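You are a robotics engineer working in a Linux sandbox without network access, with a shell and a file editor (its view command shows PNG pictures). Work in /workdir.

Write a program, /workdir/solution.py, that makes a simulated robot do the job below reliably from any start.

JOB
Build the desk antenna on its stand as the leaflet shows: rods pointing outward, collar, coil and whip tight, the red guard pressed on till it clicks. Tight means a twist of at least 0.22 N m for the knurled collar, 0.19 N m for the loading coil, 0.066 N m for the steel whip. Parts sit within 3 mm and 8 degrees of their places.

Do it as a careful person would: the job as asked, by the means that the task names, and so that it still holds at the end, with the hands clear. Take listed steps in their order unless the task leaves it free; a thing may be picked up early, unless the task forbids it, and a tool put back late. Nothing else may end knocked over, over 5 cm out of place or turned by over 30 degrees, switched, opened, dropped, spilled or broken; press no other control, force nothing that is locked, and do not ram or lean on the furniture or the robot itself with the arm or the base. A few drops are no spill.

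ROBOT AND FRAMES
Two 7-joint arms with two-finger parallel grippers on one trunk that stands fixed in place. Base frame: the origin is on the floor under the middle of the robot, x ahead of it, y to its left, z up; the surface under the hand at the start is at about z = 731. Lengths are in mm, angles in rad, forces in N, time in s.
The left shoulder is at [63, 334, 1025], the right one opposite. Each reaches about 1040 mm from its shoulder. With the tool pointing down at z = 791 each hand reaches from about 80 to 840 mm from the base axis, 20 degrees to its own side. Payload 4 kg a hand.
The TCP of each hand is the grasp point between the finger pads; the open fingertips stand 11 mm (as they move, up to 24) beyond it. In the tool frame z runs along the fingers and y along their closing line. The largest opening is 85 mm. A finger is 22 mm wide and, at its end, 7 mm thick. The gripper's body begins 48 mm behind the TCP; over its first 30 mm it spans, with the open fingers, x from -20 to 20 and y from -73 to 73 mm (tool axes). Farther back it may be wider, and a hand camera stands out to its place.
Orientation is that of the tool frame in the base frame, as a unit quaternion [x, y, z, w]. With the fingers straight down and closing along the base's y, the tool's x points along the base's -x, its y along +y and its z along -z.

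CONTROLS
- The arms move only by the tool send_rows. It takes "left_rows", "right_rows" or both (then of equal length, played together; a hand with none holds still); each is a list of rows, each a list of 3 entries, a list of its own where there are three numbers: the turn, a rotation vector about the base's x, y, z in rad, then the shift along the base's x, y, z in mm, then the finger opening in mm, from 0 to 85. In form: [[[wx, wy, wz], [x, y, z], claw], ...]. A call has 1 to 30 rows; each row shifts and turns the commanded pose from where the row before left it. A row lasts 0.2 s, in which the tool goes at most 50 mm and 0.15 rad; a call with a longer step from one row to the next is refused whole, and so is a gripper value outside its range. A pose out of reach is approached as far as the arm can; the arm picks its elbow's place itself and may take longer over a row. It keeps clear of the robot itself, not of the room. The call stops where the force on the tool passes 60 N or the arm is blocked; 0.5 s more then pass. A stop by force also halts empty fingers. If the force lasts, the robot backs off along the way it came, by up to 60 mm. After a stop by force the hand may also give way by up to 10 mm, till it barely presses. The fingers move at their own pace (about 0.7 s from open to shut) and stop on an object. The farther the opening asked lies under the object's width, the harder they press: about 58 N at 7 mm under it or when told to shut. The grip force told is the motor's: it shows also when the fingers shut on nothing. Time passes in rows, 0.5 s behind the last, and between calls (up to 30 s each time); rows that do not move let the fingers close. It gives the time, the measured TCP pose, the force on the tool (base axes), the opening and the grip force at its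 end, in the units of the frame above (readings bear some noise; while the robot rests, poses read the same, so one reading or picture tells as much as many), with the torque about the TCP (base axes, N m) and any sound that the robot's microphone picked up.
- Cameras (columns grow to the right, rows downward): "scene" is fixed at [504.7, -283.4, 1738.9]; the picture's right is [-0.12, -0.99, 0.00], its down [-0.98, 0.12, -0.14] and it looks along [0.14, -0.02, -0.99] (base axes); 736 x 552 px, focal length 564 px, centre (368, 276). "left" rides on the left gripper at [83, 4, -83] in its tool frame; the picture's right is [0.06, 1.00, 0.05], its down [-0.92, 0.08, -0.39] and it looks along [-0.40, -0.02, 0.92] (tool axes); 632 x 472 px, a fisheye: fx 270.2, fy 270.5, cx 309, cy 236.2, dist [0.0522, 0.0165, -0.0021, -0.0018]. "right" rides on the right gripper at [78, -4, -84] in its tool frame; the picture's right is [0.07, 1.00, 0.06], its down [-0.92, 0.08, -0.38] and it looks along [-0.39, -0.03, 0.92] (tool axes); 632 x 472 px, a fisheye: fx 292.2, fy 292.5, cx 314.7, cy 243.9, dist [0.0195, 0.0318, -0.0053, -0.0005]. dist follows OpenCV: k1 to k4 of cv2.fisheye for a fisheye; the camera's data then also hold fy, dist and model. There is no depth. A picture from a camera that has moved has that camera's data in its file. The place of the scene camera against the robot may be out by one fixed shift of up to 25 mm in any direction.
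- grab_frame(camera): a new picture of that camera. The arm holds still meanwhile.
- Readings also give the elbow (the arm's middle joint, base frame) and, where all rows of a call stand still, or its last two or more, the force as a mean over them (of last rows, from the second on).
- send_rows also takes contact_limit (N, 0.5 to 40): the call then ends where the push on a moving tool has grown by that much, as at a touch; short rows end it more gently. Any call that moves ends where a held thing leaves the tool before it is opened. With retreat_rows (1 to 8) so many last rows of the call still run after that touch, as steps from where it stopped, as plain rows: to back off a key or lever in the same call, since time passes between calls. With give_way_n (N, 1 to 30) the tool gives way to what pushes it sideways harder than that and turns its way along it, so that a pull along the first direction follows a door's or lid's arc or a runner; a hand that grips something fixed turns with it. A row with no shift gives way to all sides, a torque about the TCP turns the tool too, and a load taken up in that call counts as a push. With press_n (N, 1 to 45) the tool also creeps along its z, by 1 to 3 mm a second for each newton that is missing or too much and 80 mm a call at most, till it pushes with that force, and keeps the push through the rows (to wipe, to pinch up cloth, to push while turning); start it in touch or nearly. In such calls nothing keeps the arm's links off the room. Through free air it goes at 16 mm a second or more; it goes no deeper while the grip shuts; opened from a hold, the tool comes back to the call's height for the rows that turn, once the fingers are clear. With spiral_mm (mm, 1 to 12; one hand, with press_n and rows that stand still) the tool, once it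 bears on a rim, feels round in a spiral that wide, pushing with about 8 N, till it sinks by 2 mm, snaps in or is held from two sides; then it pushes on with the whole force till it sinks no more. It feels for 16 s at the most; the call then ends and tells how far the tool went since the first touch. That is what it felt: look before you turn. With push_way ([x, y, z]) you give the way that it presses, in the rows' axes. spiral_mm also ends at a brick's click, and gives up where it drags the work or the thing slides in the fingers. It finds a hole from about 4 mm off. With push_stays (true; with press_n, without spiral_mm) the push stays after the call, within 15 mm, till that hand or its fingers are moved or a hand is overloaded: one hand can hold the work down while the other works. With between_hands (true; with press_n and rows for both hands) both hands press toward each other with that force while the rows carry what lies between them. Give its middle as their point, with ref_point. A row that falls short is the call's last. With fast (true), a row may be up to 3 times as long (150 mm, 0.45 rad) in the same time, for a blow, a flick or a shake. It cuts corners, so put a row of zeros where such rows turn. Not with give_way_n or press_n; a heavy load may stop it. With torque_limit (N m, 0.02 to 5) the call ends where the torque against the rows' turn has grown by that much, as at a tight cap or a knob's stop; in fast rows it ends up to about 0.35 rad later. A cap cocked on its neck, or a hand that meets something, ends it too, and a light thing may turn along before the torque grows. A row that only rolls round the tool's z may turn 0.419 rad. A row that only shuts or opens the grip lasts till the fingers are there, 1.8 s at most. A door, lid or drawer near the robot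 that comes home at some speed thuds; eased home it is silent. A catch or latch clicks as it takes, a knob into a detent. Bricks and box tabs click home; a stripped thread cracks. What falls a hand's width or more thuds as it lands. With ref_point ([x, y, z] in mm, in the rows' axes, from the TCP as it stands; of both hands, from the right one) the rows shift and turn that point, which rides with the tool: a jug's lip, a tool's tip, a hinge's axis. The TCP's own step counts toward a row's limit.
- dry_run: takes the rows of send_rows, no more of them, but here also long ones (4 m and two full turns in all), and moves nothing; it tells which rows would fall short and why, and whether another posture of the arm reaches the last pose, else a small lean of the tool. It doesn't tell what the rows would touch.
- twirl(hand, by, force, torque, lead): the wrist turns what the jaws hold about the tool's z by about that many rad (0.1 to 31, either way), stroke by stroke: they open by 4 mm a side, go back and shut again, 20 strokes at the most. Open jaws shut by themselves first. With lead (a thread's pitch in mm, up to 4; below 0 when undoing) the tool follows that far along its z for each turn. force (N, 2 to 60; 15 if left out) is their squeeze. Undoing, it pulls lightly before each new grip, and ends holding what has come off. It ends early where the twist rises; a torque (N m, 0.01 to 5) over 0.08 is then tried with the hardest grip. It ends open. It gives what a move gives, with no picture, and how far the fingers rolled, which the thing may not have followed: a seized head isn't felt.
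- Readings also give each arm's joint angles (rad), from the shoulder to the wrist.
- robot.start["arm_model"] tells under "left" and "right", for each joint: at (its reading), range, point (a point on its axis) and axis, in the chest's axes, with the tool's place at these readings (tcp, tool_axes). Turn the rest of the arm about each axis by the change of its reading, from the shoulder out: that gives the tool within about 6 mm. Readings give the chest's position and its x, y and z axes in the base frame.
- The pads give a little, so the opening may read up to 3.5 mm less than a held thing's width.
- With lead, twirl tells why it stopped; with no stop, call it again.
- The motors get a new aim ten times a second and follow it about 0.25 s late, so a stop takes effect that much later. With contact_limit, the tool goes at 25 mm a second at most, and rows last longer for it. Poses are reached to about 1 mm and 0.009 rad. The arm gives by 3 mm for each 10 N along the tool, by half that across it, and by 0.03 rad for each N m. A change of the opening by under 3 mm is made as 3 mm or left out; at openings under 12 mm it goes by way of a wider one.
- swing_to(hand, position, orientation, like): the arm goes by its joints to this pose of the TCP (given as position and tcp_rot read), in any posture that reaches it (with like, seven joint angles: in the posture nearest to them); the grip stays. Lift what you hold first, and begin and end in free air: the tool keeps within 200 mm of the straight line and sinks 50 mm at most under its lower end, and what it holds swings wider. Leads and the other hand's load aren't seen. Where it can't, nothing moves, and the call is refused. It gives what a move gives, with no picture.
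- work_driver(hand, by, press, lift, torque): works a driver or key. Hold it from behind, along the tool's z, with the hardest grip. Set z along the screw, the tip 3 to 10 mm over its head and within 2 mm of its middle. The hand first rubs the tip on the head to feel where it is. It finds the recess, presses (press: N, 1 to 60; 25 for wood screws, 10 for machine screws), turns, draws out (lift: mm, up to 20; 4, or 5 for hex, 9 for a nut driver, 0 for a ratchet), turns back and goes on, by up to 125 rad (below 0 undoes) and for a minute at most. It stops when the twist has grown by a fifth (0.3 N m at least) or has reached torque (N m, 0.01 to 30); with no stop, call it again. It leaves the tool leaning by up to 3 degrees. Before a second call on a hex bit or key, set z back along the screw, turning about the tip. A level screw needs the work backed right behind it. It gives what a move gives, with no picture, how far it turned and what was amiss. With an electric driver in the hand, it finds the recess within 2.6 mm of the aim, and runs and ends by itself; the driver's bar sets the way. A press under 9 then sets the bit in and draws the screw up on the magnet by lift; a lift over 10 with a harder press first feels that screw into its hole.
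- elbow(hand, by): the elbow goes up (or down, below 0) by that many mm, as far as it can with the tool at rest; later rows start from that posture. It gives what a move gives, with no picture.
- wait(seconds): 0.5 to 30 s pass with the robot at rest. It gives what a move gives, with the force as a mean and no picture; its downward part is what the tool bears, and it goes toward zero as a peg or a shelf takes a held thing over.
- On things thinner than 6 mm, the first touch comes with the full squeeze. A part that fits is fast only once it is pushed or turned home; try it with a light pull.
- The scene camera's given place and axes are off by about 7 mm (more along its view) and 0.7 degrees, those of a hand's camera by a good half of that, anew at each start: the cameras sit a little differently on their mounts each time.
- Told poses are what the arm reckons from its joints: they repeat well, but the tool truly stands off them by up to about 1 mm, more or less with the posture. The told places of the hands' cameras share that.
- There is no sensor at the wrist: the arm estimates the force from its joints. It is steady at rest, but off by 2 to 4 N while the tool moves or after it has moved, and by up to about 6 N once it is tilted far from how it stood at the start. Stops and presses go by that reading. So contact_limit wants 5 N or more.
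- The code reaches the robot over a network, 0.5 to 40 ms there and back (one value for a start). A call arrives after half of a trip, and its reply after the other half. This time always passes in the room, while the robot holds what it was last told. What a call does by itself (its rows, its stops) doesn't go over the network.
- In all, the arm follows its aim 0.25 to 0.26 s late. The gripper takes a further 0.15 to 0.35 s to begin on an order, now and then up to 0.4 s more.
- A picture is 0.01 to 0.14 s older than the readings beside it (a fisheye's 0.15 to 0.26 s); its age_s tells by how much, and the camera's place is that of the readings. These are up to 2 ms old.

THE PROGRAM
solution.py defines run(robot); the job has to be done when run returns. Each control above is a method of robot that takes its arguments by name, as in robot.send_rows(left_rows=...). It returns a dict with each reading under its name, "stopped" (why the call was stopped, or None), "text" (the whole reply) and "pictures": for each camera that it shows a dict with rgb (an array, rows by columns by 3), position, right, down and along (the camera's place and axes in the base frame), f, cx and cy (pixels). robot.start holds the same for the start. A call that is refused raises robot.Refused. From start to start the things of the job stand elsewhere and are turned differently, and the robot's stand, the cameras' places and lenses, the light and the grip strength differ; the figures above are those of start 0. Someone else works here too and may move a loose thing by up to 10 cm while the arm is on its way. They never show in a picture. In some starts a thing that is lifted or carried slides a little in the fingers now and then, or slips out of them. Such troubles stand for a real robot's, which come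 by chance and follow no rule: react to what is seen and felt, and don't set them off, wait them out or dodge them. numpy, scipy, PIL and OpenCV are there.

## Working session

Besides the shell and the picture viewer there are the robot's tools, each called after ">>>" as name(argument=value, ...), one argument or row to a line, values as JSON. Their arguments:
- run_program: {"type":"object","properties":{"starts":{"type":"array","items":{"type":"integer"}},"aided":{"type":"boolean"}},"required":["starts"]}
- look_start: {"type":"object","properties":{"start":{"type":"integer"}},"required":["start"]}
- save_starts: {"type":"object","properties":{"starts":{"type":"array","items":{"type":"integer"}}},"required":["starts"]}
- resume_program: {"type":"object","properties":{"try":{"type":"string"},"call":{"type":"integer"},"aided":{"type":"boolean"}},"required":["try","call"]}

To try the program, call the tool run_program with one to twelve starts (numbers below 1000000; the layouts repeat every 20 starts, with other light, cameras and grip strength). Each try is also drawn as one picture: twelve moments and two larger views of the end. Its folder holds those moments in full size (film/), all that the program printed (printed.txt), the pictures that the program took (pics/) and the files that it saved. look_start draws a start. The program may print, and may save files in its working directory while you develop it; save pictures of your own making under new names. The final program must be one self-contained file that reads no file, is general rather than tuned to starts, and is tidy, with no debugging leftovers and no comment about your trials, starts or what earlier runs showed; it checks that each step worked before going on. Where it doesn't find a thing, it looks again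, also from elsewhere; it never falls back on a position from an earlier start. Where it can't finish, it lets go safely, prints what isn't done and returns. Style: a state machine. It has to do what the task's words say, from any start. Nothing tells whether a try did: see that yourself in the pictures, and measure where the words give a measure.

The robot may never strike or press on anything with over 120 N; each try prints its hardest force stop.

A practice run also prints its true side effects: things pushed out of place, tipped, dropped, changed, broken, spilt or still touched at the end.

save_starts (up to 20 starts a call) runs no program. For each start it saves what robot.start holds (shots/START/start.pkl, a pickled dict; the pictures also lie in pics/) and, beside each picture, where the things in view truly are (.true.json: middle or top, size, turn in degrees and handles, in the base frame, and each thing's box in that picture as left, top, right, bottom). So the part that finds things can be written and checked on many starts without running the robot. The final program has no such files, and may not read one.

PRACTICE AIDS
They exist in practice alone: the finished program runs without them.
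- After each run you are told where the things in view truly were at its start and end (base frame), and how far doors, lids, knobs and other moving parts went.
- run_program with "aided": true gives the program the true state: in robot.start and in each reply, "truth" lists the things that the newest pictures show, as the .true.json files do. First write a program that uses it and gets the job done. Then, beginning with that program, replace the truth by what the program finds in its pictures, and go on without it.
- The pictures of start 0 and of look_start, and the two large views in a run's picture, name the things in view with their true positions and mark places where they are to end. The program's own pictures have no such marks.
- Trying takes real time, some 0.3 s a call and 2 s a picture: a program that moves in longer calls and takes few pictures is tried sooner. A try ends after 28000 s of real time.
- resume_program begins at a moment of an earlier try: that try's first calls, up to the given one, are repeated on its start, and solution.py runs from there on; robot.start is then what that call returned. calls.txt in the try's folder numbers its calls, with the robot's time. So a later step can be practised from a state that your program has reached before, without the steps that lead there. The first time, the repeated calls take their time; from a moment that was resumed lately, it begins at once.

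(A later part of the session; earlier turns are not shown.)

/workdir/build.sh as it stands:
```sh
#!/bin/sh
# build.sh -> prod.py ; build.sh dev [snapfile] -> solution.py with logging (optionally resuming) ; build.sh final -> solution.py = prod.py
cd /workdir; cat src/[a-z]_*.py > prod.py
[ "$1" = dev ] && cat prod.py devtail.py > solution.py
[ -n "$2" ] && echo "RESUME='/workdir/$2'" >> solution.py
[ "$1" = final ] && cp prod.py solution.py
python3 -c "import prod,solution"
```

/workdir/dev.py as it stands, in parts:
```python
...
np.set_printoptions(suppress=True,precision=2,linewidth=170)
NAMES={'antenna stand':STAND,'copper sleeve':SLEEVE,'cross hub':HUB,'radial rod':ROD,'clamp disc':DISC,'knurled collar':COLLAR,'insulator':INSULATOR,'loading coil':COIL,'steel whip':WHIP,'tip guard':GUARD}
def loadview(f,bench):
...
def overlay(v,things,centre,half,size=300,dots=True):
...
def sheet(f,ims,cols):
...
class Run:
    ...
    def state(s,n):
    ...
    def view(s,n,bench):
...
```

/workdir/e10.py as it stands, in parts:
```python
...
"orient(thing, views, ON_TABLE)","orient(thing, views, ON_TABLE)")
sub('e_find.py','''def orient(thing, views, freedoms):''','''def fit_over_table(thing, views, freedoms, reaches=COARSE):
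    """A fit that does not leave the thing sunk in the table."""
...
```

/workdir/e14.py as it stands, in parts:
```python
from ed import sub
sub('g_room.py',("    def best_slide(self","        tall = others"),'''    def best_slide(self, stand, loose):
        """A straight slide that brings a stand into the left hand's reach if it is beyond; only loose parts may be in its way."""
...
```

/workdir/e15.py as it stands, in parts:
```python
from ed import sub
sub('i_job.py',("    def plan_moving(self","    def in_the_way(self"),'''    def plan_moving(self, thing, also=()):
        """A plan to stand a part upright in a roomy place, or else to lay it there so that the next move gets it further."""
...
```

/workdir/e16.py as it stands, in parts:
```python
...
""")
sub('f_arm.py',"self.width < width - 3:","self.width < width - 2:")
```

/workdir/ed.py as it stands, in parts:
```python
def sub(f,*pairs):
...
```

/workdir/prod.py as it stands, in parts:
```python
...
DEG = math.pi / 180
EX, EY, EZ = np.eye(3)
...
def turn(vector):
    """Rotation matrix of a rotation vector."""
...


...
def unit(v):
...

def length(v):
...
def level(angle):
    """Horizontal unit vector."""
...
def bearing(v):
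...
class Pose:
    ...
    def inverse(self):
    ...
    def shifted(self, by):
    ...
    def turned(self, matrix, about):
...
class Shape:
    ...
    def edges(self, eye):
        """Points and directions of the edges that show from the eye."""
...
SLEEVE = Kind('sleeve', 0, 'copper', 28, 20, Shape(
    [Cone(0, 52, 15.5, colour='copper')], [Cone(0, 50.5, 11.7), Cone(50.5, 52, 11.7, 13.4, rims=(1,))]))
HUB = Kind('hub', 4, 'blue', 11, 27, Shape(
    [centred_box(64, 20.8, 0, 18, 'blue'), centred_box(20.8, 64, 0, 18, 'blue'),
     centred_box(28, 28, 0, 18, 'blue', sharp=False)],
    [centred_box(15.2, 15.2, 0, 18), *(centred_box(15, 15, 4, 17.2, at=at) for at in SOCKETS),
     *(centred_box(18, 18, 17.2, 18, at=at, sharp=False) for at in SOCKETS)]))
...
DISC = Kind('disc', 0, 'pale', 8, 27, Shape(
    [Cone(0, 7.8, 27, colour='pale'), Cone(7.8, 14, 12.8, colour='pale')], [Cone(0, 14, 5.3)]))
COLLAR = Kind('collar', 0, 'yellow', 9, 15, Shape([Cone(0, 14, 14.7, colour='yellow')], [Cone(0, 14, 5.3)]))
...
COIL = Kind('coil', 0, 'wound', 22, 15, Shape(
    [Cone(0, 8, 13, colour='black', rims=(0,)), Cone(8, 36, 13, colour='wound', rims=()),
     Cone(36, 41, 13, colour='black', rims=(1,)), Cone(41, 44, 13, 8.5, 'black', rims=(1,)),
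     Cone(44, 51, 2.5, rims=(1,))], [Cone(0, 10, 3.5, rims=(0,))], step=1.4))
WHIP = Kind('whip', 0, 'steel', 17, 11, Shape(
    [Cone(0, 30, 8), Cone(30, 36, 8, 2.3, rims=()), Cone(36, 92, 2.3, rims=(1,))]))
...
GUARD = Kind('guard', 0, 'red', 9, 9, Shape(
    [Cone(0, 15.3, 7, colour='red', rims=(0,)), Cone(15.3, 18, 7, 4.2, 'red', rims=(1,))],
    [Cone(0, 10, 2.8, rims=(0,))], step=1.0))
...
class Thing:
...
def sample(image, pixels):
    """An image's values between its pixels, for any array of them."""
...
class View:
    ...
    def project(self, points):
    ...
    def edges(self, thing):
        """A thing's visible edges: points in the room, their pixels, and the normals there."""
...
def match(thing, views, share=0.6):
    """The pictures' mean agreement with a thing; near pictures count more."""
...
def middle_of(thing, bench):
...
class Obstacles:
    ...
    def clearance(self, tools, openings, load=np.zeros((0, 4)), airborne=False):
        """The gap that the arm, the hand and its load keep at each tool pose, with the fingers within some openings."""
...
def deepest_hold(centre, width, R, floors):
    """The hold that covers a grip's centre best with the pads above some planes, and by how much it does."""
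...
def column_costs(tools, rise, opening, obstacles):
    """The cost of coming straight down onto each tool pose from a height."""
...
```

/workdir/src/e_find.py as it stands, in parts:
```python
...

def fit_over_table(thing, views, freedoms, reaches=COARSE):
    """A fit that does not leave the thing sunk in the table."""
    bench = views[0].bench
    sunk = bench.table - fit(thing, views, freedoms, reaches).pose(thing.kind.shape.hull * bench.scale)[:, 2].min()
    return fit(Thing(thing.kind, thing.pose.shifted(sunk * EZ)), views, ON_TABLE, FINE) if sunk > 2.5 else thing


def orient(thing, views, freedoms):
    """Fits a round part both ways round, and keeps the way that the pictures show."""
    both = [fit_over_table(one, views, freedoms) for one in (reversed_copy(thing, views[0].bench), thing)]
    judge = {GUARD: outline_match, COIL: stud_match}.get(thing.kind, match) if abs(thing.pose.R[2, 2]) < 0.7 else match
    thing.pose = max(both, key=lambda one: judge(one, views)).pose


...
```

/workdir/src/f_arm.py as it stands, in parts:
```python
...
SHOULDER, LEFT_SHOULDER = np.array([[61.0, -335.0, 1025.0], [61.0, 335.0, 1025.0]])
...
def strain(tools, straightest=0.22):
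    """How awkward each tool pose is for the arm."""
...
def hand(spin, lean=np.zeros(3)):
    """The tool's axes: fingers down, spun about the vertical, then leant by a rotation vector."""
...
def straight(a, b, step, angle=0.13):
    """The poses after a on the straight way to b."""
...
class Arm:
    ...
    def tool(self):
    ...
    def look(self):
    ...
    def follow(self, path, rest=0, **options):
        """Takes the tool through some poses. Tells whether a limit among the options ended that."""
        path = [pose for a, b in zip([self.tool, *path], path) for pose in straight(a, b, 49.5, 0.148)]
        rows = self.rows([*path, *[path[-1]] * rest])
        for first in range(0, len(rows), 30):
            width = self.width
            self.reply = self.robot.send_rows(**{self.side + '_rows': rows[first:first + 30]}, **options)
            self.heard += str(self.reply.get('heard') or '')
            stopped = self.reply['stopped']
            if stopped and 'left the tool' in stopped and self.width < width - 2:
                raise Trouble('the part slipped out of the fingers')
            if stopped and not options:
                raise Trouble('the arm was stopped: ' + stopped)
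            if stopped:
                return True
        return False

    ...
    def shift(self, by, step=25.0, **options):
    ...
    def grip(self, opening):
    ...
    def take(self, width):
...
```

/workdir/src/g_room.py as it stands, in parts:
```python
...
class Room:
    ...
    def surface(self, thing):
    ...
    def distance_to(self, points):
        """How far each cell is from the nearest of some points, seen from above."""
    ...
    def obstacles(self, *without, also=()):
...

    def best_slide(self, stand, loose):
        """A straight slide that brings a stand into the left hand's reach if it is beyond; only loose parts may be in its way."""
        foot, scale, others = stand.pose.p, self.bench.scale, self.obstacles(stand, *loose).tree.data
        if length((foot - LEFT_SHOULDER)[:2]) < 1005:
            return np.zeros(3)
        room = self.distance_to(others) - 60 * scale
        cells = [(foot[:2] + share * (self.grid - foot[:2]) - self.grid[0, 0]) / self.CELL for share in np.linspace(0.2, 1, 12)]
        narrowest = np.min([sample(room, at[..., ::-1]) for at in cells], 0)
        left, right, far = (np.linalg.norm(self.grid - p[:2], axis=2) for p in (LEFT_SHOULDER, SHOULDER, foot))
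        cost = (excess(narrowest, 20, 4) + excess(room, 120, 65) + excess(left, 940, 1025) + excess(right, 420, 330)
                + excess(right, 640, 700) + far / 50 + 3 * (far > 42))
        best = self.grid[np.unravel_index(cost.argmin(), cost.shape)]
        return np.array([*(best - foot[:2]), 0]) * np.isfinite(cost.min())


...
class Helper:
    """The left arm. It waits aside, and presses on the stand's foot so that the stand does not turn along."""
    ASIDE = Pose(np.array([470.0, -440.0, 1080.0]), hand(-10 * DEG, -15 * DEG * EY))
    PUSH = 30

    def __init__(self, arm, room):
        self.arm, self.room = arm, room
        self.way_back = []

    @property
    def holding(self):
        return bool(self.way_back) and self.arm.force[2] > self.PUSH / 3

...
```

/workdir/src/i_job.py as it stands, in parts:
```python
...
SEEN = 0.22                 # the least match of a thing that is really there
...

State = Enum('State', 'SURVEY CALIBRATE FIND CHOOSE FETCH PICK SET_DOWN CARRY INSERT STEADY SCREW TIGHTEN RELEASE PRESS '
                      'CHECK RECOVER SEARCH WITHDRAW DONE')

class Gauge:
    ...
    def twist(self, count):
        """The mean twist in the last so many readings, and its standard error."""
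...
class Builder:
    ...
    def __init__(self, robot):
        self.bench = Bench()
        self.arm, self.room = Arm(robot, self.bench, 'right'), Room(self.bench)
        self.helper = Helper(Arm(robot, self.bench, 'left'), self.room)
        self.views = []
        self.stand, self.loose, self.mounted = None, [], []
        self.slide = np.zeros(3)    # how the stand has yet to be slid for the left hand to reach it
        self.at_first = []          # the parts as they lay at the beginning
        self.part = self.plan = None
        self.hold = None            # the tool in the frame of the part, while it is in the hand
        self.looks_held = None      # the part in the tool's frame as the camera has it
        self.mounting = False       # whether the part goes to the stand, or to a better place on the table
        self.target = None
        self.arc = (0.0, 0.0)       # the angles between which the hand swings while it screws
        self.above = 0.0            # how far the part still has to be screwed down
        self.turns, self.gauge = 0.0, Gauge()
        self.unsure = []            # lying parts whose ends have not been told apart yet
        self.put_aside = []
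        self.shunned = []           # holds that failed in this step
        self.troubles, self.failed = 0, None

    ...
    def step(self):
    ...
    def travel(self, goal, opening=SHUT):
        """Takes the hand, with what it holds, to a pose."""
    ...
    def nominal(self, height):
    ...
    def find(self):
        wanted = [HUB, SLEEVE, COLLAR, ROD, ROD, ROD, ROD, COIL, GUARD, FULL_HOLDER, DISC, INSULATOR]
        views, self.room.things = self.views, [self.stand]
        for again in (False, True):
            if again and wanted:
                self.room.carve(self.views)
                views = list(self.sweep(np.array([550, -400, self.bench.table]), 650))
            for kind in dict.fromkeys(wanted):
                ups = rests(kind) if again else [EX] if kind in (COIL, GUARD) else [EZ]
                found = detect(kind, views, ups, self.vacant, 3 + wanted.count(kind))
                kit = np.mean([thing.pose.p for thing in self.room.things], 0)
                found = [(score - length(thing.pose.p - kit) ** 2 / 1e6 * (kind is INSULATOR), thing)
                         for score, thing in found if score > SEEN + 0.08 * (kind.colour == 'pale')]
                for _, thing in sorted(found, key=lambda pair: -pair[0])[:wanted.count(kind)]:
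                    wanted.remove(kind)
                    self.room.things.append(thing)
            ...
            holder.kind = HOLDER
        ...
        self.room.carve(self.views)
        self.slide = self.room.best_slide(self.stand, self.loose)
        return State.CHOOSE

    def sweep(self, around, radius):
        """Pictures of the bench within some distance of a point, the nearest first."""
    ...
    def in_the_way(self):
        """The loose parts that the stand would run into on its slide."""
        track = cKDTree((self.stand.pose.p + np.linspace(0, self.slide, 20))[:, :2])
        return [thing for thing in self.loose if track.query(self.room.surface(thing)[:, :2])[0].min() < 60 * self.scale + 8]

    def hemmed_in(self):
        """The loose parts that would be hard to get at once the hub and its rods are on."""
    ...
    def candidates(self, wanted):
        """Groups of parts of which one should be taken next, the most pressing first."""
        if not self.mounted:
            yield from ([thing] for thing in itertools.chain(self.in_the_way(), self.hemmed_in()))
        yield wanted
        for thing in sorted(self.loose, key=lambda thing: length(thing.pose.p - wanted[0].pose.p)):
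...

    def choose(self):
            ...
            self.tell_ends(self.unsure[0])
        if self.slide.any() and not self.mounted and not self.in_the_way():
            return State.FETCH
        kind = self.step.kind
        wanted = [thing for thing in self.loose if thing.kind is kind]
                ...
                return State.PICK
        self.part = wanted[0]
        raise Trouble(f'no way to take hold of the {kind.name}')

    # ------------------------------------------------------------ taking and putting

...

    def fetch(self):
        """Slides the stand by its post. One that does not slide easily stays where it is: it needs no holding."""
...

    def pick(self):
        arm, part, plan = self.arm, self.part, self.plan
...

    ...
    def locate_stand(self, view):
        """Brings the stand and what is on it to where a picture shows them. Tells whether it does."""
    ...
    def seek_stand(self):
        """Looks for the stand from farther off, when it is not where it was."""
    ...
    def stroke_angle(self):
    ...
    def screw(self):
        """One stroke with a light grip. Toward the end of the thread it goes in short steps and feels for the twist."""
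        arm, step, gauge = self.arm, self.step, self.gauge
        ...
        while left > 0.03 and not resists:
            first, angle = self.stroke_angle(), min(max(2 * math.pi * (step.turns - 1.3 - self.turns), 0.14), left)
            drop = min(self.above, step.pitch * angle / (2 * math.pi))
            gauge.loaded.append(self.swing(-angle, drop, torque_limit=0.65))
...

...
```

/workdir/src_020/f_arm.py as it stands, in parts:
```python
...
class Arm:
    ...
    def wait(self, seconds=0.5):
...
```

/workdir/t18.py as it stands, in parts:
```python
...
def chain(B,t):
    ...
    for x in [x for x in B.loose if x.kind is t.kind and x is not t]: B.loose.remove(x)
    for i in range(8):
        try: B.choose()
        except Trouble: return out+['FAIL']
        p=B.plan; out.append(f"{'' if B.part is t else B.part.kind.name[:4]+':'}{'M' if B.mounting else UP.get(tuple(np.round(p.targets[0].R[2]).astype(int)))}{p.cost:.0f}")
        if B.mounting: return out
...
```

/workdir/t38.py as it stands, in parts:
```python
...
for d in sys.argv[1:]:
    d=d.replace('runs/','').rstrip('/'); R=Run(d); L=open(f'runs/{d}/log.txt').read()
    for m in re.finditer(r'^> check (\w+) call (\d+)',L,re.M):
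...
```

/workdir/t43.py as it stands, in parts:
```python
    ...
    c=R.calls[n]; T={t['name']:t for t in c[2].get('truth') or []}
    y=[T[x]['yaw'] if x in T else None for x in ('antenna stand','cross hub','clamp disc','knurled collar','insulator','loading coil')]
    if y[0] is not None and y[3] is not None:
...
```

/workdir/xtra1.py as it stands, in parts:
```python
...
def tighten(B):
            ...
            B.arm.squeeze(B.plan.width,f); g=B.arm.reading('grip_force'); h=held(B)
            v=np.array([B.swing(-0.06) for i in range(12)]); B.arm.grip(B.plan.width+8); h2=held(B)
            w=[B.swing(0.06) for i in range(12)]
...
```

```bash
cd /workdir
grep '^> ' runs/027_start7/log.txt | awk '{printf "%s:%s:%s ",$2,substr($3,1,4),$5}' | tail -c 700; echo; python3 t43.py 027_start7 560 990 | tail -12 | cut -c1-120; python3 - <<'E'
from dev import *
R=Run('027_start7')
T=[t for t in R.calls[900][2]['truth']]
for t in T:
    if t['name'] in('knurled collar','insulator','loading coil','steel whip','clamp disc'): print(t)
E
```

```text
l:590 choose:coil:598 pick:coil:598 carry:coil:609 insert:coil:615 steady:coil:616 screw:coil:622 screw:coil:625 screw:coil:631 screw:coil:638 screw:coil:644 screw:coil:650 screw:coil:659 screw:coil:666 screw:coil:673 screw:coil:688 tighten:coil:712 release:coil:736 check:coil:747 choose:whip:748 pick:whip:748 carry:whip:757 insert:whip:767 steady:whip:768 screw:whip:774 screw:whip:777 screw:whip:783 screw:whip:790 screw:whip:796 screw:whip:801 screw:whip:814 screw:whip:839 screw:whip:862 tighten:whip:889 release:whip:933 check:whip:944 choose:guar:945 pick:guar:945 carry:guar:953 insert:guar:958 release:guar:959 check:guar:961 press:guar:962 check:guar:988 choose:guar:989 withdraw:guar:989 
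560 send_rows [-105.0, 75.0, -26.0, -29.0, -137.0, -85.0] 76 [0.36, -0.12, 0.22] [-0.7, 0.1, 0.1] 38.4 [732.0, -234.0, 8
712 send_rows [-106.0, 74.0, -27.0, -29.0, -21.0, 147.0] 77 [0.21, -0.35, 0.09] [-1.2, 0.1, -1.2] 32.0 [730.0, -233.0, 8
731 send_rows [-106.0, 73.0, -28.0, -30.0, -22.0, 136.0] 76 [0.27, -0.05, 0.44] [-1.6, 0.2, 1.0] 24.1 [730.0, -233.0, 86
773 send_rows [-106.0, 73.0, -29.0, -29.0, -22.0, 132.0] 77 [0.28, -0.01, 0.07] [-1.3, -0.3, 4.3] 14.8 [730.0, -233.0, 8
795 send_rows [-106.0, 72.0, -30.0, -28.0, -21.0, 132.0] 78 [0.29, -0.31, 0.26] [-1.2, 2.4, -1.6] 14.8 [729.0, -233.0, 8
807 send_rows [-106.0, 72.0, -31.0, -27.0, -21.0, 132.0] 79 [0.18, -0.31, 0.15] [0.4, 2.9, -0.5] 14.8 [729.0, -233.0, 86
827 send_rows [-106.0, 72.0, -32.0, -26.0, -20.0, 132.0] 80 [0.44, -0.16, 0.03] [-2.3, 0.9, -0.6] 14.8 [729.0, -233.0, 8
858 send_rows [-106.0, 71.0, -33.0, -25.0, -19.0, 132.0] 81 [0.22, -0.17, -0.01] [1.3, -0.5, -0.5] 14.8 [729.0, -233.0, 
871 send_rows [-107.0, 71.0, -33.0, -25.0, -19.0, 132.0] 82 [0.27, -0.2, -0.15] [3.0, 0.4, -0.4] 14.8 [729.0, -233.0, 86
882 send_rows [-107.0, 71.0, -33.0, -24.0, -19.0, 131.0] 83 [0.24, -0.37, 0.05] [-2.8, 2.7, -1.7] 14.8 [728.0, -233.0, 8
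917 send_rows [-107.0, 70.0, -34.0, -23.0, -19.0, 131.0] 84 [0.21, 0.07, -0.03] [0.2, 0.9, -0.8] 23.7 [728.0, -233.0, 86
971 send_rows [-107.0, 70.0, -35.0, -22.0, -18.0, 130.0] 85 [0.41, -0.15, 0.02] [-0.1, -1.1, 4.4] 0.0 [728.0, -233.0, 86
{'name': 'clamp disc', 'centre': [728.0, -234.0, 851.0], 'size': [51.0, 51.0, 13.0], 'yaw': -34.0, 'tilt': 0, 'foot_top_z': [844.0, 857.0]}
{'name': 'insulator', 'centre': [728.0, -234.0, 879.0], 'size': [23.0, 23.0, 17.0], 'yaw': -19.0, 'tilt': 0, 'foot_top_z': [870.0, 887.0]}
{'name': 'knurled collar', 'centre': [728.0, -233.0, 864.0], 'size': [28.0, 28.0, 13.0], 'yaw': -24.0, 'tilt': 0, 'foot_top_z': [857.0, 871.0]}
{'name': 'loading coil', 'centre': [728.0, -233.0, 911.0], 'size': [24.0, 24.0, 48.0], 'yaw': 131.0, 'tilt': 0, 'foot_top_z': [887.0, 935.0]}
{'name': 'steel whip', 'centre': [728.0, -233.0, 971.0], 'size': [15.0, 15.0, 86.0], 'yaw': -117.0, 'tilt': 0, 'foot_top_z': [928.0, 1014.0]}
```

```bash
cd /workdir && grep -rl "turned back" runs --include=*.txt --include=*.json | head; ls runs/014_start7; cat > t44.py <<'E'
from dev import *
# largest back-turn of each screwed part relative to what carries it
for d in sys.argv[1:]:
    d=d.replace('runs/','').rstrip('/'); R=Run(d); out=[]
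    for a,b in (('knurled collar','antenna stand'),('loading coil','antenna stand'),('steel whip','loading coil')):
        ys=[]
        for c in R.calls:
            T={t['name']:t for t in (c and c[2].get('truth') or [])}
            if a in T and b in T and length(np.subtract(T[a]['centre'],T[b]['centre'])[:2])<3: ys.append(T[a]['yaw']-T[b]['yaw'])
        if len(ys)>5:
            y=np.array(ys); back=[]; rel=(y-y[-1]+180)%360-180; i=len(y)-1
            while i>0 and abs(rel[i-1])<60: i-=1
            out.append(f'{a[-4:]} back {-rel[i:].min():.0f}')
    print(d,*out)
E
python3 t44.py runs/014* runs/023* runs/026* runs/027*
```

```text
calls.txt
film
film.png
log.txt
pics
printed.txt
replies.pkl
snap
solution.py
014_start1
014_start10 llar back 13 coil back -0 whip back 1
014_start2
014_start3 llar back 2 coil back 1 whip back -0
014_start4
014_start5
014_start7 llar back -0
014_start9
023_start1 llar back -0 coil back 1 whip back -0
023_start10 llar back -0 coil back -0 whip back 1
023_start11 llar back -0 coil back -0 whip back 1
023_start18
023_start2 llar back -0
023_start5 llar back 4 coil back -0 whip back -0
023_start6 llar back -0 coil back -0 whip back 1
023_start8 llar back -0 coil back -0 whip back 1
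026_start0 llar back 1 coil back -0 whip back -0
026_start11 llar back -0 coil back -0 whip back -0
026_start12 llar back 1 coil back -0 whip back -0
026_start13 llar back 9 coil back 1 whip back -0
026_start14
026_start18
026_start2 llar back -0 coil back -0 whip back -0
026_start8 llar back -0 coil back -0 whip back 1
027_start14
027_start15 llar back -0 coil back -0 whip back 1
027_start16 llar back -0 coil back 1 whip back -0
027_start17 llar back 1 coil back 1 whip back -0
027_start18 llar back -0 coil back -0 whip back -0
027_start19 llar back -0 coil back -0 whip back -0
027_start3 llar back -0 coil back -0 whip back 1
027_start4 llar back -0 coil back -0 whip back -0
027_start7 llar back 9 coil back 1 whip back -0
027_start9 llar back -0 coil back -0 whip back 1
```

```bash
cd /workdir && cat > t45.py <<'E'
from dev import *
import re
for d in sys.argv[1:]:
    d=d.replace('runs/','').rstrip('/'); R=Run(d); L=open(f'runs/{d}/log.txt').read()
    marks=[]
    for pat in ('tighten collar','release collar','insert coil','tighten coil','release coil','insert whip','tighten whip','release whip','withdraw guard'):
        m=re.findall(rf'^> {pat} call (\d+)',L,re.M); marks.append(int(m[-1]) if m else None)
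    if None in marks[:-1]: continue
    out=[]
    for a in ('cross hub','clamp disc','knurled collar'):
        ns,ys=[],[]
        for n,c in enumerate(R.calls):
            T={t['name']:t for t in (c and c[2].get('truth') or [])}
            if a in T and 'antenna stand' in T and n>marks[0]-30: ns.append(n); ys.append(T[a]['yaw']-T['antenna stand']['yaw'])
        y=np.unwrap(np.array(ys)*DEG)/DEG; v=np.interp([m or 9999 for m in marks],ns,y); out.append(a[-4:]+' '+' '.join(f'{x:3.0f}' for x in np.diff(v)[a!='knurled collar':]))
    print(f'{d:12}',f'{R.state(marks[0]).scale:.2f}',' | '.join(out))
E
python3 t45.py runs/023* runs/026* runs/027*; python3 t43.py 014_start10 200 900 | tail -14 | cut -c1-110;  grep '^> ' runs/014_start10/log.txt | awk '{printf "%s:%s:%s ",$2,substr($3,1,4),$5}' | tail -c 900
```

```text
023_start1   1.07  hub   0   0   0   0   0   0   0 | disc   0   0   0   0   0   0   0 | llar  -6   0   0  -1   0   0   0   0
023_start10  0.98  hub   0   0   0   0   1   0   0 | disc   0   0  -1   0   1   0   0 | llar -16   0  -1  -1   0   1  -1   0
023_start11  1.06  hub   0   0   0   0   0   0   0 | disc   0   0   0   0   0   0   0 | llar -10   0   0  -2   0   0  -1   0
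023_start5   0.93  hub   0   0   0  -1   0   0   0 | disc   0   1  -1  -1   0  -1   0 | llar -17   0   1   1  -1   2   0   1
023_start6   0.96  hub   0   0   0   0   0   0   0 | disc   0   0   0   0  -1   0   0 | llar -17   0  -2  -1   0  -1   0   0
023_start8   0.92  hub   0   0   0   0   1   0   0 | disc   0  -1  -1   0   1   0   0 | llar -17   0  -4  -4   0   0  -1   0
026_start0   1.05  hub   0   0   0   0   1   0   0 | disc   0   0  -1   0   2   0   0 | llar -10   0  -1  -1   0   1   0   0
026_start11  1.06  hub   0   0   0   0   0   0   0 | disc   0   0   0   0   0  -1   0 | llar  -5   0  -1  -1   0   0   0   0
026_start12  0.97  hub   0   0   0   0   1  -1   0 | disc   0  -1   0   0   1   0   0 | llar  -8   0  -1   0  -1   1   0   0
026_start13  0.95  hub   0   0  -1   0   0   0   0 | disc   0   0  -1   0  -2   0   0 | llar -16   0   0  -1   0   9   0   0
026_start2   0.94  hub   0   0   0   0   0   2  -1 | disc   0   0   0   0   1   2  -1 | llar -33   0   0  -1   1  -1   0  -1
026_start8   0.92  hub   0  -1   0   0   1   0   0 | disc   0   0  -1   0   1   0   0 | llar -17   0   0  -2   0   0   0   0
027_start15  1.03  hub   0   0  -1   0   0   1   0 | disc   0   0  -1   0   0   1   0 | llar -14   0  -1  -1   0   0   0   0
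027_start16  1.07  hub   0   0   0   0   0   0   0 | disc   0   0   0   0   1   0   0 | llar -24   0   0  -1   0   1  -1   0
027_start17  0.97  hub   0   0   0   0  -1   0   0 | disc   0   0  -1   0   0   0   0 | llar -10   0  -2  -1   0  -1  -1   1
027_start18  1.03  hub   0   0   0   0   0   0   0 | disc   0   0   0   0   0   0   0 | llar -12   0  -1  -2   0   0   0   0
027_start19  1.00  hub   0   0   0   0   0   0   0 | disc   0   0   0   0  -1   0   0 | llar -11   0  -2  -1   0  -1  -1   0
027_start3   0.95  hub   0   0   0   0  -1   0   0 | disc   0   0  -1   0  -1   0   0 | llar  -9   0   0  -2   0  -2  -1   0
027_start4   1.01  hub   0  -1   1   0  -1   0   0 | disc   0   0   1   0  -1   0   0 | llar  -6   0   0   0   0  -1  -1   0
027_start7   0.93  hub   0   0  -1   0  -1  -1   0 | disc   0   0  -1  -1  -4  -1   0 | llar -24   0   1  -1   0   7   1   1
027_start9   0.95  hub   0   0   0   0   0   0   0 | disc   0  -1   0   0   0  -1   0 | llar -14   0  -2  -1   0  -1  -1   0
613 send_rows [147.0, -34.0, 69.0, 72.0, -113.0, 34.0] -75 [0.0, 0.1, -0.02] [1.1, 1.2, 0.3] 25.5 [465.0, -380
645 send_rows [147.0, -34.0, 69.0, 73.0, -112.0, 35.0] -74 [0.36, 0.06, 0.14] [0.2, -0.5, 0.0] 25.5 [465.0, -3
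667 send_rows [147.0, -34.0, 68.0, 74.0, -111.0, 34.0] -73 [-0.15, -0.01, 0.14] [0.1, 1.2, 0.2] 25.5 [465.0, -
692 send_rows [147.0, -34.0, 68.0, 75.0, -110.0, 38.0] -72 [0.27, -0.11, 0.07] [-0.4, -0.2, 0.5] 25.5 [465.0, 
729 send_rows [147.0, -34.0, 68.0, 76.0, -109.0, 38.0] -71 [0.06, -0.1, 0.04] [-1.0, 1.1, -0.1] 25.5 [465.0, -
762 send_rows [147.0, -34.0, 68.0, 77.0, -108.0, 39.0] -70 [-0.04, -0.15, 0.08] [-0.8, -0.3, 0.2] 25.5 [465.0,
793 send_rows [147.0, -34.0, 68.0, 78.0, -107.0, 38.0] -69 [0.13, 0.04, 0.0] [1.2, 1.4, 0.0] 25.5 [465.0, -380
801 send_rows [147.0, -34.0, 68.0, 79.0, -107.0, 38.0] -68 [0.12, 0.25, 0.07] [0.5, -0.1, 0.7] 25.2 [465.0, -3
823 send_rows [147.0, -34.0, 68.0, 80.0, -105.0, 41.0] -67 [0.08, -0.19, 0.04] [-0.7, 1.2, 0.4] 25.2 [465.0, -
841 send_rows [147.0, -34.0, 68.0, 81.0, -105.0, 41.0] -66 [0.19, 0.08, 0.02] [-0.8, 0.7, 0.9] 25.5 [465.0, -3
864 send_rows [147.0, -34.0, 68.0, 82.0, -104.0, 40.0] -65 [0.08, 0.07, -0.03] [0.8, 0.8, 0.5] 25.2 [465.0, -3
873 send_rows [147.0, -34.0, 68.0, 83.0, -103.0, 43.0] -64 [0.05, 0.07, 0.05] [1.7, -0.8, 1.5] 25.2 [465.0, -3
882 send_rows [147.0, -34.0, 68.0, 87.0, -99.0, 42.0] -60 [0.06, -0.13, 0.11] [-0.7, -0.8, -0.7] 25.2 [465.0, 
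890 send_rows [147.0, -34.0, 68.0, 89.0, -96.0, 43.0] -58 [-0.05, 0.13, 0.06] [0.2, 0.3, -0.2] 25.2 [465.0, -3
l:850 screw:coil:855 screw:coil:861 screw:coil:865 screw:coil:869 screw:coil:874 screw:coil:883 screw:coil:891 screw:coil:902 screw:coil:906 screw:coil:910 screw:coil:914 screw:coil:921 screw:coil:926 screw:coil:937 screw:coil:941 screw:coil:945 screw:coil:951 screw:coil:955 screw:coil:960 screw:coil:965 screw:coil:970 screw:coil:978 screw:coil:982 screw:coil:986 screw:coil:990 screw:coil:998 screw:coil:1002 tighten:coil:1009 release:coil:1022 choose:whip:1025 pick:whip:1025 carry:whip:1036 insert:whip:1042 screw:whip:1043 screw:whip:1045 screw:whip:1051 screw:whip:1060 screw:whip:1067 tighten:whip:1076 release:whip:1084 choose:guar:1087 pick:guar:1087 set_down:guar:1094 choose:guar:1101 pick:guar:1101 recover:guar:1104 search:guar:1106 choose:guar:1122 pick:guar:1122 carry:guar:1133 insert:guar:1144 press:guar:1145 recover:guar:1149 search:guar:1152 recover:guar:1224 withdraw:guar:1226 
```

```bash
cd /workdir && cat > t46.py <<'E'
from dev import *
import re
for d in sys.argv[2:]:
    d=d.replace('runs/','').rstrip('/'); R=Run(d); L=open(f'runs/{d}/log.txt').read(); k=sys.argv[1]
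    nm={v.name:n for n,v in NAMES.items()}[k]
    ms=[(a,int(n)) for a,n in re.findall(rf'^> (steady|screw|tighten|release|check) {k} call (\d+)',L,re.M)]
    if not ms or ms[-1][0]!='check': continue
    ck=lambda n:[c[2]['clock'] for c in R.calls[:n+1] if c and 'clock' in c[2]][-1]
    ns,ys=[],[]
    for n in range(ms[0][1],ms[-1][1]):
        T={t['name']:t for t in R.calls[n][2].get('truth') or []}
        if nm in T: ns.append(n); ys.append(T[nm]['yaw'])
    dy=(np.diff(ys)+330)%360-330; y=-np.concatenate([[0],np.cumsum(dy)])/360
    own=re.findall(r'^= screw \S+ turns (\S+) above (\S+) '+k[:4],L,re.M)
    print(f'{d:12}',' '.join(f"{a[:2]}{ck(n)-ck(ms[0][1]):.0f}:{np.interp(n,ns,y):.2f}" for a,n in ms[1:]),'own',own[-1])
E
python3 t46.py whip runs/026* runs/027*
```

```text
026_start0   sc14:-0.00 sc23:0.47 sc38:1.74 sc53:2.26 sc68:2.79 sc94:3.31 sc127:3.84 ti159:4.37 sc175:4.48 ti188:4.51 re203:4.52 ch220:4.52 own ('3.82', '0.9')
026_start11  sc12:-0.00 sc22:0.58 sc41:1.22 sc59:1.86 sc85:2.50 ti106:2.75 re123:2.76 ch140:2.76 own ('2.75', '1.3')
026_start12  sc13:-0.00 sc23:0.64 sc43:1.28 sc62:1.87 sc89:2.48 ti107:2.49 re121:2.49 ch141:2.49 own ('2.74', '0.7')
026_start13  sc11:-0.00 sc20:0.64 sc37:1.27 sc54:1.91 sc81:2.56 sc125:3.19 ti153:3.48 re165:3.49 ch182:3.49 own ('3.54', '1.1')
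026_start2   sc12:-0.00 sc22:0.64 sc39:1.27 sc57:1.91 sc85:2.54 sc125:3.19 ti163:3.57 re196:3.58 ch216:3.58 own ('3.84', '0.8')
026_start8   sc13:0.00 sc23:0.64 sc40:1.28 sc58:1.92 sc84:2.56 sc121:3.11 ti137:3.11 re153:3.11 ch173:3.11 own ('3.29', '0.6')
027_start15  sc12:-0.00 sc21:0.52 sc39:1.07 sc57:2.51 sc72:3.08 sc103:3.62 ti133:4.06 re149:4.08 ch168:4.08 own ('3.17', '1.3')
027_start16  sc14:-0.00 sc24:0.58 sc41:2.05 sc60:2.64 sc85:3.85 sc125:5.27 ti164:6.58 re183:6.63 ch202:6.63 own ('3.78', '-0.0')
027_start17  sc12:-0.00 sc22:0.59 sc39:1.23 sc57:1.86 sc81:2.50 sc122:3.13 ti163:3.43 re177:3.44 ch193:3.44 own ('3.78', '0.9')
027_start18  sc14:-0.00 sc21:0.33 sc34:0.75 sc48:1.17 sc62:1.58 sc75:2.00 sc92:2.41 sc118:2.83 sc145:2.89 ti171:2.89 re191:2.90 ch211:2.90 own ('3.66', '0.6')
027_start19  sc13:-0.00 sc21:0.45 sc37:0.97 sc52:1.50 sc68:2.03 sc94:2.49 ti116:2.49 re132:2.51 ch153:2.51 own ('2.87', '0.1')
027_start3   sc12:-0.00 sc21:0.56 sc39:1.19 sc59:1.83 sc84:2.47 ti115:2.61 re143:2.62 ch162:2.62 own ('2.90', '0.5')
027_start4   sc10:-0.00 sc18:0.34 sc30:0.75 sc45:1.17 sc59:1.59 sc72:2.01 sc91:2.42 sc116:2.72 sc141:2.73 ti166:2.73 re180:2.76 ch196:2.76 own ('3.62', '0.5')
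027_start7   sc11:-0.00 sc18:0.33 sc31:0.75 sc46:1.17 sc58:1.58 sc70:2.00 sc89:2.42 sc115:2.68 sc141:2.68 ti170:2.68 re205:2.68 ch221:2.68 own ('3.68', '0.0')
027_start9   sc13:-0.00 sc23:0.64 sc39:1.28 sc56:1.92 sc83:2.56 sc119:3.19 ti160:3.31 re188:3.31 ch208:3.31 own ('3.84', '0.6')
```

```bash
cd /workdir && cat > t47.py <<'E'
from dev import *
import re
ims=[]
for name,ends in (('027_start14',(113,154,215)),('026_start18',None),('026_start0',None)):
    R=Run(name); L=open(R.dir+'/log.txt').read()
    for n in ends or [int(x) for x in re.findall(r'= search .*hub\[.*\n> choose \w+ call (\d+)',L)]:
        B=R.state(n); t=[x for x in B.loose if x.kind is HUB][0]; vs=[R.view(k,B.bench) for k in sorted(i for i in R.pics if i<=n)[-3:]]
        tr=[x for k in range(n-12,n+1) for x in R.calls[k][2].get('truth') or [] if x['name']=='cross hub'][-1]
        other=Thing(HUB,t.pose.turned(turn(math.pi*t.pose.R[:,0]),t.pose(9*B.scale*EZ)))
        up,down=sorted((t,other),key=lambda x:-x.pose.R[2,2])
        def rim(v):
            p,px,nr=v.edges(up); q=up.pose.inverse()(p)/B.scale; k=(q[:,2]>16)&(np.abs(q[:,:2]).min(1)<7.8)&(np.abs(q[:,:2]).max(1)>13)&(np.abs(q[:,:2]).max(1)<16)
            d=np.stack([nr[:,0]**2-nr[:,1]**2,2*nr[:,0]*nr[:,1]],1); return (sample(v.grain,px[k])*d[k]).sum(1).mean()
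        def shade(v):
            f=lambda r,z:sample(v.rgb,v.project(up.pose(np.array([r*level(i*90*DEG)+z*EZ for i in range(4)])*B.scale))).mean()
            return f(21.5,18)/f(10.8,18)
        print(name,n,'true tilt',tr['tilt'],'up %.2f down %.2f'%(match(up,vs),match(down,vs)),'rim',np.array([rim(v) for v in vs]),'shade',np.array([shade(v) for v in vs]))
        ims+=[overlay(v,[up],middle_of(t,B.bench),48,200,False) for v in vs]
sheet('v/a.png',ims[3:],6)
E
python3 t47.py
```

```text
027_start14 113 true tilt 0 up 0.42 down 0.39 rim [0.19 0.58 0.75] shade [0.36 0.08 0.42]Traceback (most recent call last):
  File "/workdir/t47.py", line 8, in <module>
    tr=[x for k in range(n-12,n+1) for x in R.calls[k][2].get('truth') or [] if x['name']=='cross hub'][-1]
       ~~~~~~~~~~~~~~~~~~~~~~~~~~~~~~~~~~~~~~~~~~~~~~~~~~~~~~~~~~~~~~~~~~~~~~~~~~~~~~~~~~~~~~~~~~~~~~~~^^^^
IndexError: list index out of range
```

View /workdir/v/a.png

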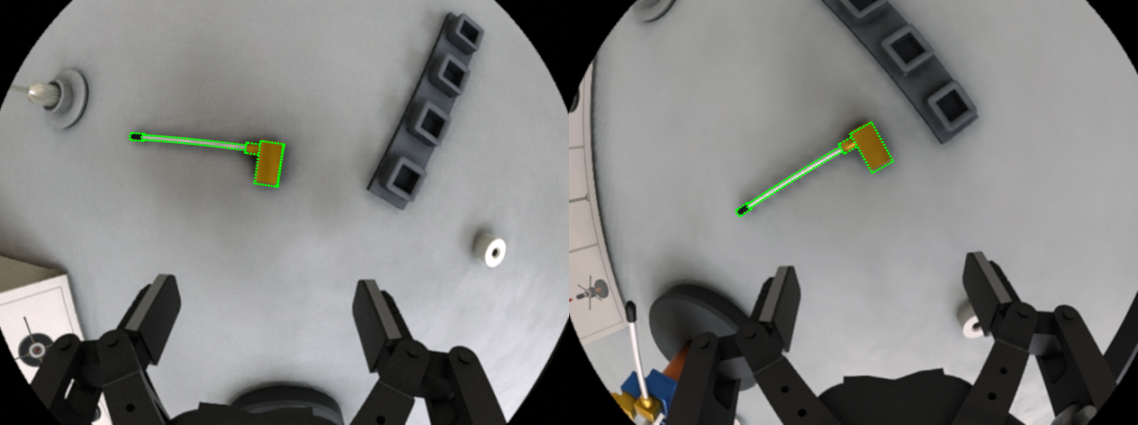

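```bash
cd /workdir && sed -i "s/range(n-12,n+1)/range(n-30,n+6)/" t47.py && python3 t47.py
```

```text
027_start14 113 true tilt 0 up 0.42 down 0.39 rim [0.19 0.58 0.75] shade [0.36 0.08 0.42]
027_start14 154 true tilt 180 up 0.29 down 0.48 rim [ 0.   -0.02 -0.01] shade [1.13 0.73 1.02]
027_start14 215 true tilt 0 up 0.42 down 0.43 rim [0.35 0.65 0.53] shade [0.42 0.13 0.38]
026_start18 253 true tilt 0 up 0.43 down 0.40 rim [0.54 0.54 0.45] shade [0.34 0.12 0.35]
026_start0 106 true tilt 0 up 0.47 down 0.44 rim [0.49 0.76 0.75] shade [0.49 0.16 0.44]
```

View /workdir/v/a.png

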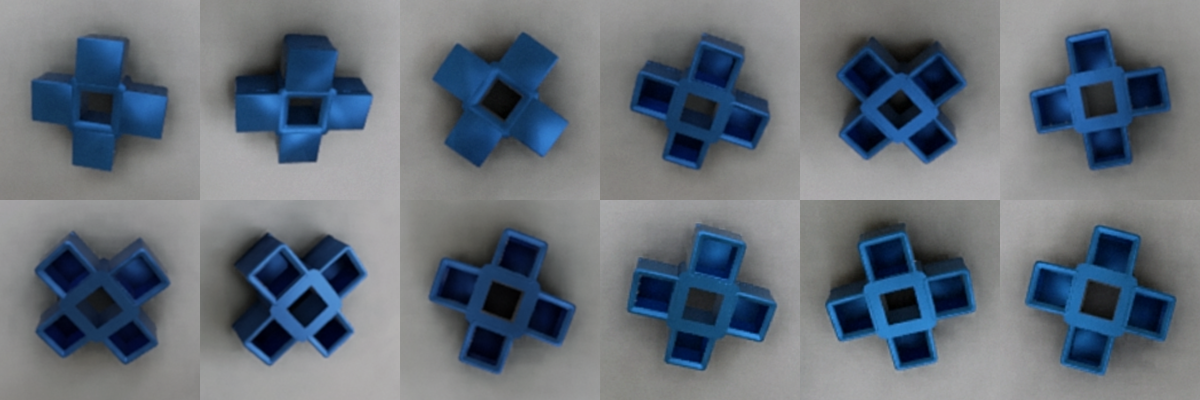

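```bash
cd /workdir && cat > e17.py <<'E'
from ed import sub
sub('f_arm.py',"""self.width < width - 2:
""","""self.width < width - 2:
                self.reply = self.robot.wait(seconds=1)
""")
sub('e_find.py',"def fit_over_table(",'''def evidence(thing, views):
    """Like the match, but each further edge that shows counts for the thing."""
    return (match(thing, views) - SEEN) * sum(len(view.edges(thing)[0]) for view in views)


def fit_over_table(''',
"""    judge = {GUARD: outline_match, COIL: stud_match}.get(thing.kind, match) if abs(thing.pose.R[2, 2]) < 0.7 else match
""","""    judges = {HUB: evidence, **({GUARD: outline_match, COIL: stud_match} if abs(thing.pose.R[2, 2]) < 0.7 else {})}
""","key=lambda one: judge(one, views)","key=lambda one: judges.get(one.kind, match)(one, views)")
sub('g_room.py',("    def best_slide(","        room = self.distance_to(others) - 60"),'''    def best_slide(self, stand, movable):
        """A straight slide of the stand to a roomy place that both hands reach; only movable things may be in its way."""
        foot, scale, others = stand.pose.p, self.bench.scale, self.obstacles(stand, *movable).tree.data
''')
sub('i_job.py',"CHOOSE FETCH PICK SET_DOWN CARRY INSERT STEADY SCREW TIGHTEN RELEASE PRESS '\n                      'CHECK",
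"CHOOSE SHIFT_STAND PICK SET_DOWN CARRY INSERT STEADY SCREW TIGHTEN RELEASE '\n                      'PRESS CHECK",
"# how the stand has yet to be slid for the left hand to reach it","# how the stand has yet to be slid",
"""        self.slide = self.room.best_slide(self.stand, self.loose)
        return State.CHOOSE

    def sweep""","""        if length((self.stand.pose.p - LEFT_SHOULDER)[:2]) > Helper.REACH:
            self.slide = self.room.best_slide(self.stand, self.loose)
        return State.CHOOSE

    def sweep""",
"""        return [thing for thing in self.loose if track.query(self.room.surface(thing)[:, :2])[0].min() < 60 * self.scale + 8]
""","""        return [thing for thing in self.loose
                if self.slide.any() and track.query(self.room.surface(thing)[:, :2])[0].min() < 60 * self.scale + 4]
""","np.linspace(0, self.slide, 20)","np.linspace(0.2 * self.slide, self.slide, 20)",
"""        if not self.mounted:
            yield from ([thing] for thing in itertools.chain(self.in_the_way(), self.hemmed_in()))
""","""        yield from ([thing] for thing in itertools.chain(self.in_the_way(), () if self.mounted else self.hemmed_in()))
""",
"""        if self.slide.any() and not self.mounted and not self.in_the_way():
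            return State.FETCH
""","""        if self.slide.any() and not self.in_the_way():
            return State.SHIFT_STAND
""",
"""        self.part = wanted[0]
        raise""","""        self.part = wanted[0]
        if length(self.part.pose.p - self.stand.pose.p) < 200:
            self.slide = self.room.best_slide(self.stand, [thing for thing in self.mounted + self.loose if thing is not self.part])
        raise""",
("    def fetch(self):","    def pick(self):"),'''    def shift_stand(self):
        """Slides the stand by its post, or by the collar once that is on. The pads push it, so that it does not tip."""
        arm, antenna, slide = self.arm, [self.stand, *self.mounted], self.slide
        self.part, self.slide = None, np.zeros(3)
        kinds, foot = [thing.kind for thing in antenna], self.stand.pose.p
        floor, width = self.nominal(122 if DISC in kinds else 108), (29.5 if COLLAR in kinds else 9.5) * self.scale
        rise = max(self.room.surface(thing)[:, 2].max() for thing in antenna) - floor + 15
        axes = [hand(bearing(slide) + side * DEG, lean * DEG * unit(slide)) for lean in (0, -30, 30, -45, 45) for side in (-90, 90)]
        tools = [deepest_hold(np.array([*foot[:2], floor + 11]), width, R, [(EZ, floor)])[0] for R in axes]
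        costs = column_costs(tools, rise, width + 20, self.room.obstacles()) + strain([tool.shifted(slide) for tool in tools])
        if length(slide) < 10 or not np.isfinite(costs.min()):
            return State.CHOOSE
        self.travel(tools[costs.argmin()].shifted(rise * EZ), width + 20)
        if self.locate_stand(arm.look()):
            try:
                arm.follow(straight(arm.tool, tools[costs.argmin()].shifted(self.stand.pose.p - foot), 5), contact_limit=8)
                arm.take(width)
                taken = arm.tool.p
                arm.shift(slide, 5, contact_limit=20)
                for thing in antenna:
                    thing.pose = thing.pose.shifted((arm.tool.p - taken) * [1, 1, 0])
            finally:
                arm.grip(width + 20)
                arm.rise(rise)
        if not self.locate_stand(arm.look()):
            self.seek_stand()
        return State.CHOOSE

''',
'''"""One stroke with a light grip. Toward the end of the thread it goes in short steps and feels for the twist."""''',
'''"""One stroke with a light grip. A thick part, on which the pads do not slip easily, ends its thread in short steps."""''',
"""            first, angle = self.stroke_angle(), min(max(2 * math.pi * (step.turns - 1.3 - self.turns), 0.14), left)
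""","""            free = left if step.kind is WHIP else 2 * math.pi * (step.turns - 1.3 - self.turns)
            first, angle = self.stroke_angle(), min(max(free, 0.14), left)
""")
E
python3 e17.py && ./build.sh dev && sed -i "s/'up %.2f down %.2f'%(match(up,vs),match(down,vs))/'up %.0f down %.0f'%(evidence(up,vs),evidence(down,vs))/" t47.py && python3 t47.py | cut -c1-50 && python3 - <<'E'
s=open('t18.py').read()
s=s.replace("""        try: B.choose()
        except Trouble: return out+['FAIL']
""","""        try: st=B.choose()
        except Trouble:
            if length(B.slide)<10 or out[-1:]==['!']: return out+['FAIL']
            out.append('!'); continue
        if st is State.SHIFT_STAND:
            sl=B.slide
            def go(*a): raise KeyError
            B.travel=go
            try: B.shift_stand(); return out+[f'nogrip{sl[:2]}','FAIL']
            except KeyError: pass
            for x in [B.stand,*B.mounted]: x.pose=x.pose.shifted(sl)
            out.append(f'S{length(sl):.0f}'); continue
""").replace("range(8)","range(12)")
open('t18.py','w').write(s)
E
cat > t42.py <<'E'
import sys; sys.argv=['',0,'',0]
from t18 import *
R=Run('027_start9'); n=max(int(os.path.basename(f).split('_')[0]) for f in glob.glob(R.dir+'/snap/*_choose.pkl')); B=R.state(n)
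t=B.loose[0]; t0=time.time(); print(chain(B,t),time.time()-t0,B.stand.pose.p)
for name in ('026_start8','026_start11'):
    R=Run(name); n=min(int(os.path.basename(f).split('_')[0]) for f in glob.glob(R.dir+'/snap/*_choose.pkl')); B=R.state(n); B.unsure=[]
    print(chain(B,[x for x in B.loose if x.kind is SLEEVE][0]),B.stand.pose.p)
E
python3 t42.py
```

```text
027_start14 113 true tilt 0 up 295 down 150 rim [0
027_start14 154 true tilt 180 up 107 down 236 rim 
027_start14 215 true tilt 0 up 301 down 184 rim [0
026_start18 253 true tilt 0 up 317 down 154 rim [0
026_start0 106 true tilt 0 up 372 down 193 rim [0.
['!', 'nogrip[-56.86 -69.62]', 'FAIL'] 1.2518255710601807 [ 460.86 -422.38  737.16]
['rod:Z0', 'guar:X3', 'S149', 'insu:Z0', 'M2'] [ 624.  -428.   742.5]
['coil:Z13', 'S78', 'coll:Z0', 'disc:Z1', 'M2'] [ 632.   -420.    740.85]
```

```bash
cd /workdir && cat > t48.py <<'E'
from dev import *
R=Run('027_start9'); B=R.state(1060); self=B; slide=np.array([-56.86,-69.62,0]); antenna=[B.stand,*B.mounted]; foot=B.stand.pose.p
floor,width=self.nominal(122),29.5*B.scale
rise = max(self.room.surface(thing)[:, 2].max() for thing in antenna) - floor + 15
ob=B.room.obstacles()
for lean in (-20,20,-30,30,-45,45,-60,60):
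  for side in (-90,90):
    Rr=hand(bearing(slide)+side*DEG,lean*DEG*unit(slide)); t=deepest_hold(np.array([*foot[:2], floor + 11]), width, Rr, [(EZ, floor)])[0]
    print(lean,side,strain([t,t.shifted(rise*EZ),t.shifted(slide)]),ob.clearance([t.shifted(h*EZ) for h in np.linspace(0,rise,8)],width+20))
E
python3 t48.py
```

```text
-20 -90 [3.12 5.27 4.12] [-7.53 -7.54 -0.37  4.51 16.89 21.43 21.46 27.99]
-20 90 [0.  0.1 0. ] [-13.93 -13.1   -0.37   4.51  16.89  21.43  21.46  27.99]
20 -90 [ 3.47  4.39 12.1 ] [-13.93 -13.1   -0.37   4.51  16.89  21.43  21.46  27.99]
20 90 [ 4.86  0.   11.31] [-7.53 -7.54 -0.37  4.51 16.89 21.43 21.46 27.99]
-30 -90 [ 3.6  11.48  4.64] [-15.42  -1.21  11.21  14.28  16.41  21.43  21.44  27.5 ]
-30 90 [0.   5.56 0.  ] [-1.75 -1.78 10.16 14.28 16.41 21.43 21.44 27.5 ]
30 -90 [9.83 0.21  inf] [-1.75 -1.78 10.16 14.28 16.41 21.43 21.44 27.5 ]
30 90 [inf  0. inf] [-15.42  -1.21  11.21  14.28  16.41  21.43  21.44  27.5 ]
-45 -90 [6.89  inf 8.43] [-4.12  4.86 11.21 13.85 16.11 21.43 21.43 27.08]
-45 90 [0.89  inf 0.37] [ 9.01 11.2  11.21 13.85 16.11 21.43 21.43 27.08]
45 -90 [ inf 1.01  inf] [ 9.01 11.2  11.21 13.85 16.11 21.43 21.43 27.08]
45 90 [ inf 2.99  inf] [-4.12  4.86 11.21 13.85 16.11 21.43 21.43 27.08]
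-60 -90 [inf inf inf] [ 8.51 11.21 11.21 13.53 15.99 21.43 21.44 26.76]
-60 90 [inf inf inf] [ 8.51 11.21 11.21 13.53 15.99 21.43 21.44 26.76]
60 -90 [inf inf inf] [ 8.51 11.21 11.21 13.53 15.99 21.43 21.44 26.76]
60 90 [inf inf inf] [ 8.51 11.21 11.21 13.53 15.99 21.43 21.44 26.76]
```

```bash
cd /workdir && cat > e18.py <<'E'
from ed import sub
sub('i_job.py',("        rise = max(self.room.surface(thing)[:, 2].max()","        if length(slide) < 10 or"),'''        rise = self.nominal(232 if WHIP in kinds else 203 if COIL in kinds else 162) - floor + 15
        options = np.array(list(itertools.product((-90, 90), (0, -20, 20), (0, -20, 20, -36, 36, -44, 44)))) * DEG
        axes = [hand(bearing(slide) + side + off, lean * level(bearing(slide) + off)) for side, off, lean in options]
        tools = [deepest_hold(np.array([*foot[:2], floor + 11]), width, R, [(EZ, floor)])[0] for R in axes]
        costs = (column_costs(tools, rise, width + 20, self.room.obstacles()) + strain([tool.shifted(slide) for tool in tools])
                 + abs(options) @ [0, 15, 3])
''')
sub('g_room.py',"    PUSH = 30\n","    PUSH = 30               # in N\n    REACH = 1005            # how far from its shoulder the stand may be\n")
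E
python3 e18.py && ./build.sh dev && python3 t42.py; (NEAR=1 nohup python3 t18.py 3 guard,collar 12 > v/o1.txt 2>&1 &) ; (NEAR=1 nohup python3 t18.py 4 insulator,coil,disc 12 > v/o2.txt 2>&1 &); sleep 420; cat v/o1.txt v/o2.txt | tr '|' '\n' | grep -e '!' -e FAIL -e LOOP -e '^[a-z]'
```

```text
['!', 'S90', 'M8'] 1.472442865371704 [ 404.   -492.    737.16]
['rod:Z0', 'guar:X3', 'S149', 'insu:Z0', 'M2'] [ 624.  -428.   742.5]
['coil:Z13', 'S78', 'coll:Z0', 'disc:Z1', 'M2'] [ 632.   -420.    740.85]
guard Z M20 
 !>S115>M0 
 !>S156>M0 
 !>S80>FAIL(s18 r772 d105 g15) 
guard X !>S93>M8 
 !>S322>M5 
 !>S131>M5 
 !>S90>M4
guard -Z -Z7>X23>M7 
 !>S107>-Z6>X14>M5 
 !>S169>X10>M5 
 !>S125>X15>M5 
 !>S116>-Z6>X13>M4 
insulator Z M4 
insulator X X5>Z6>M3 
 !>guar:X3>S130>X3>Z8>M3 
 !>S104>X3>Z8>M3 
 !>S88>Z29>M3 
coil Z M2 
```

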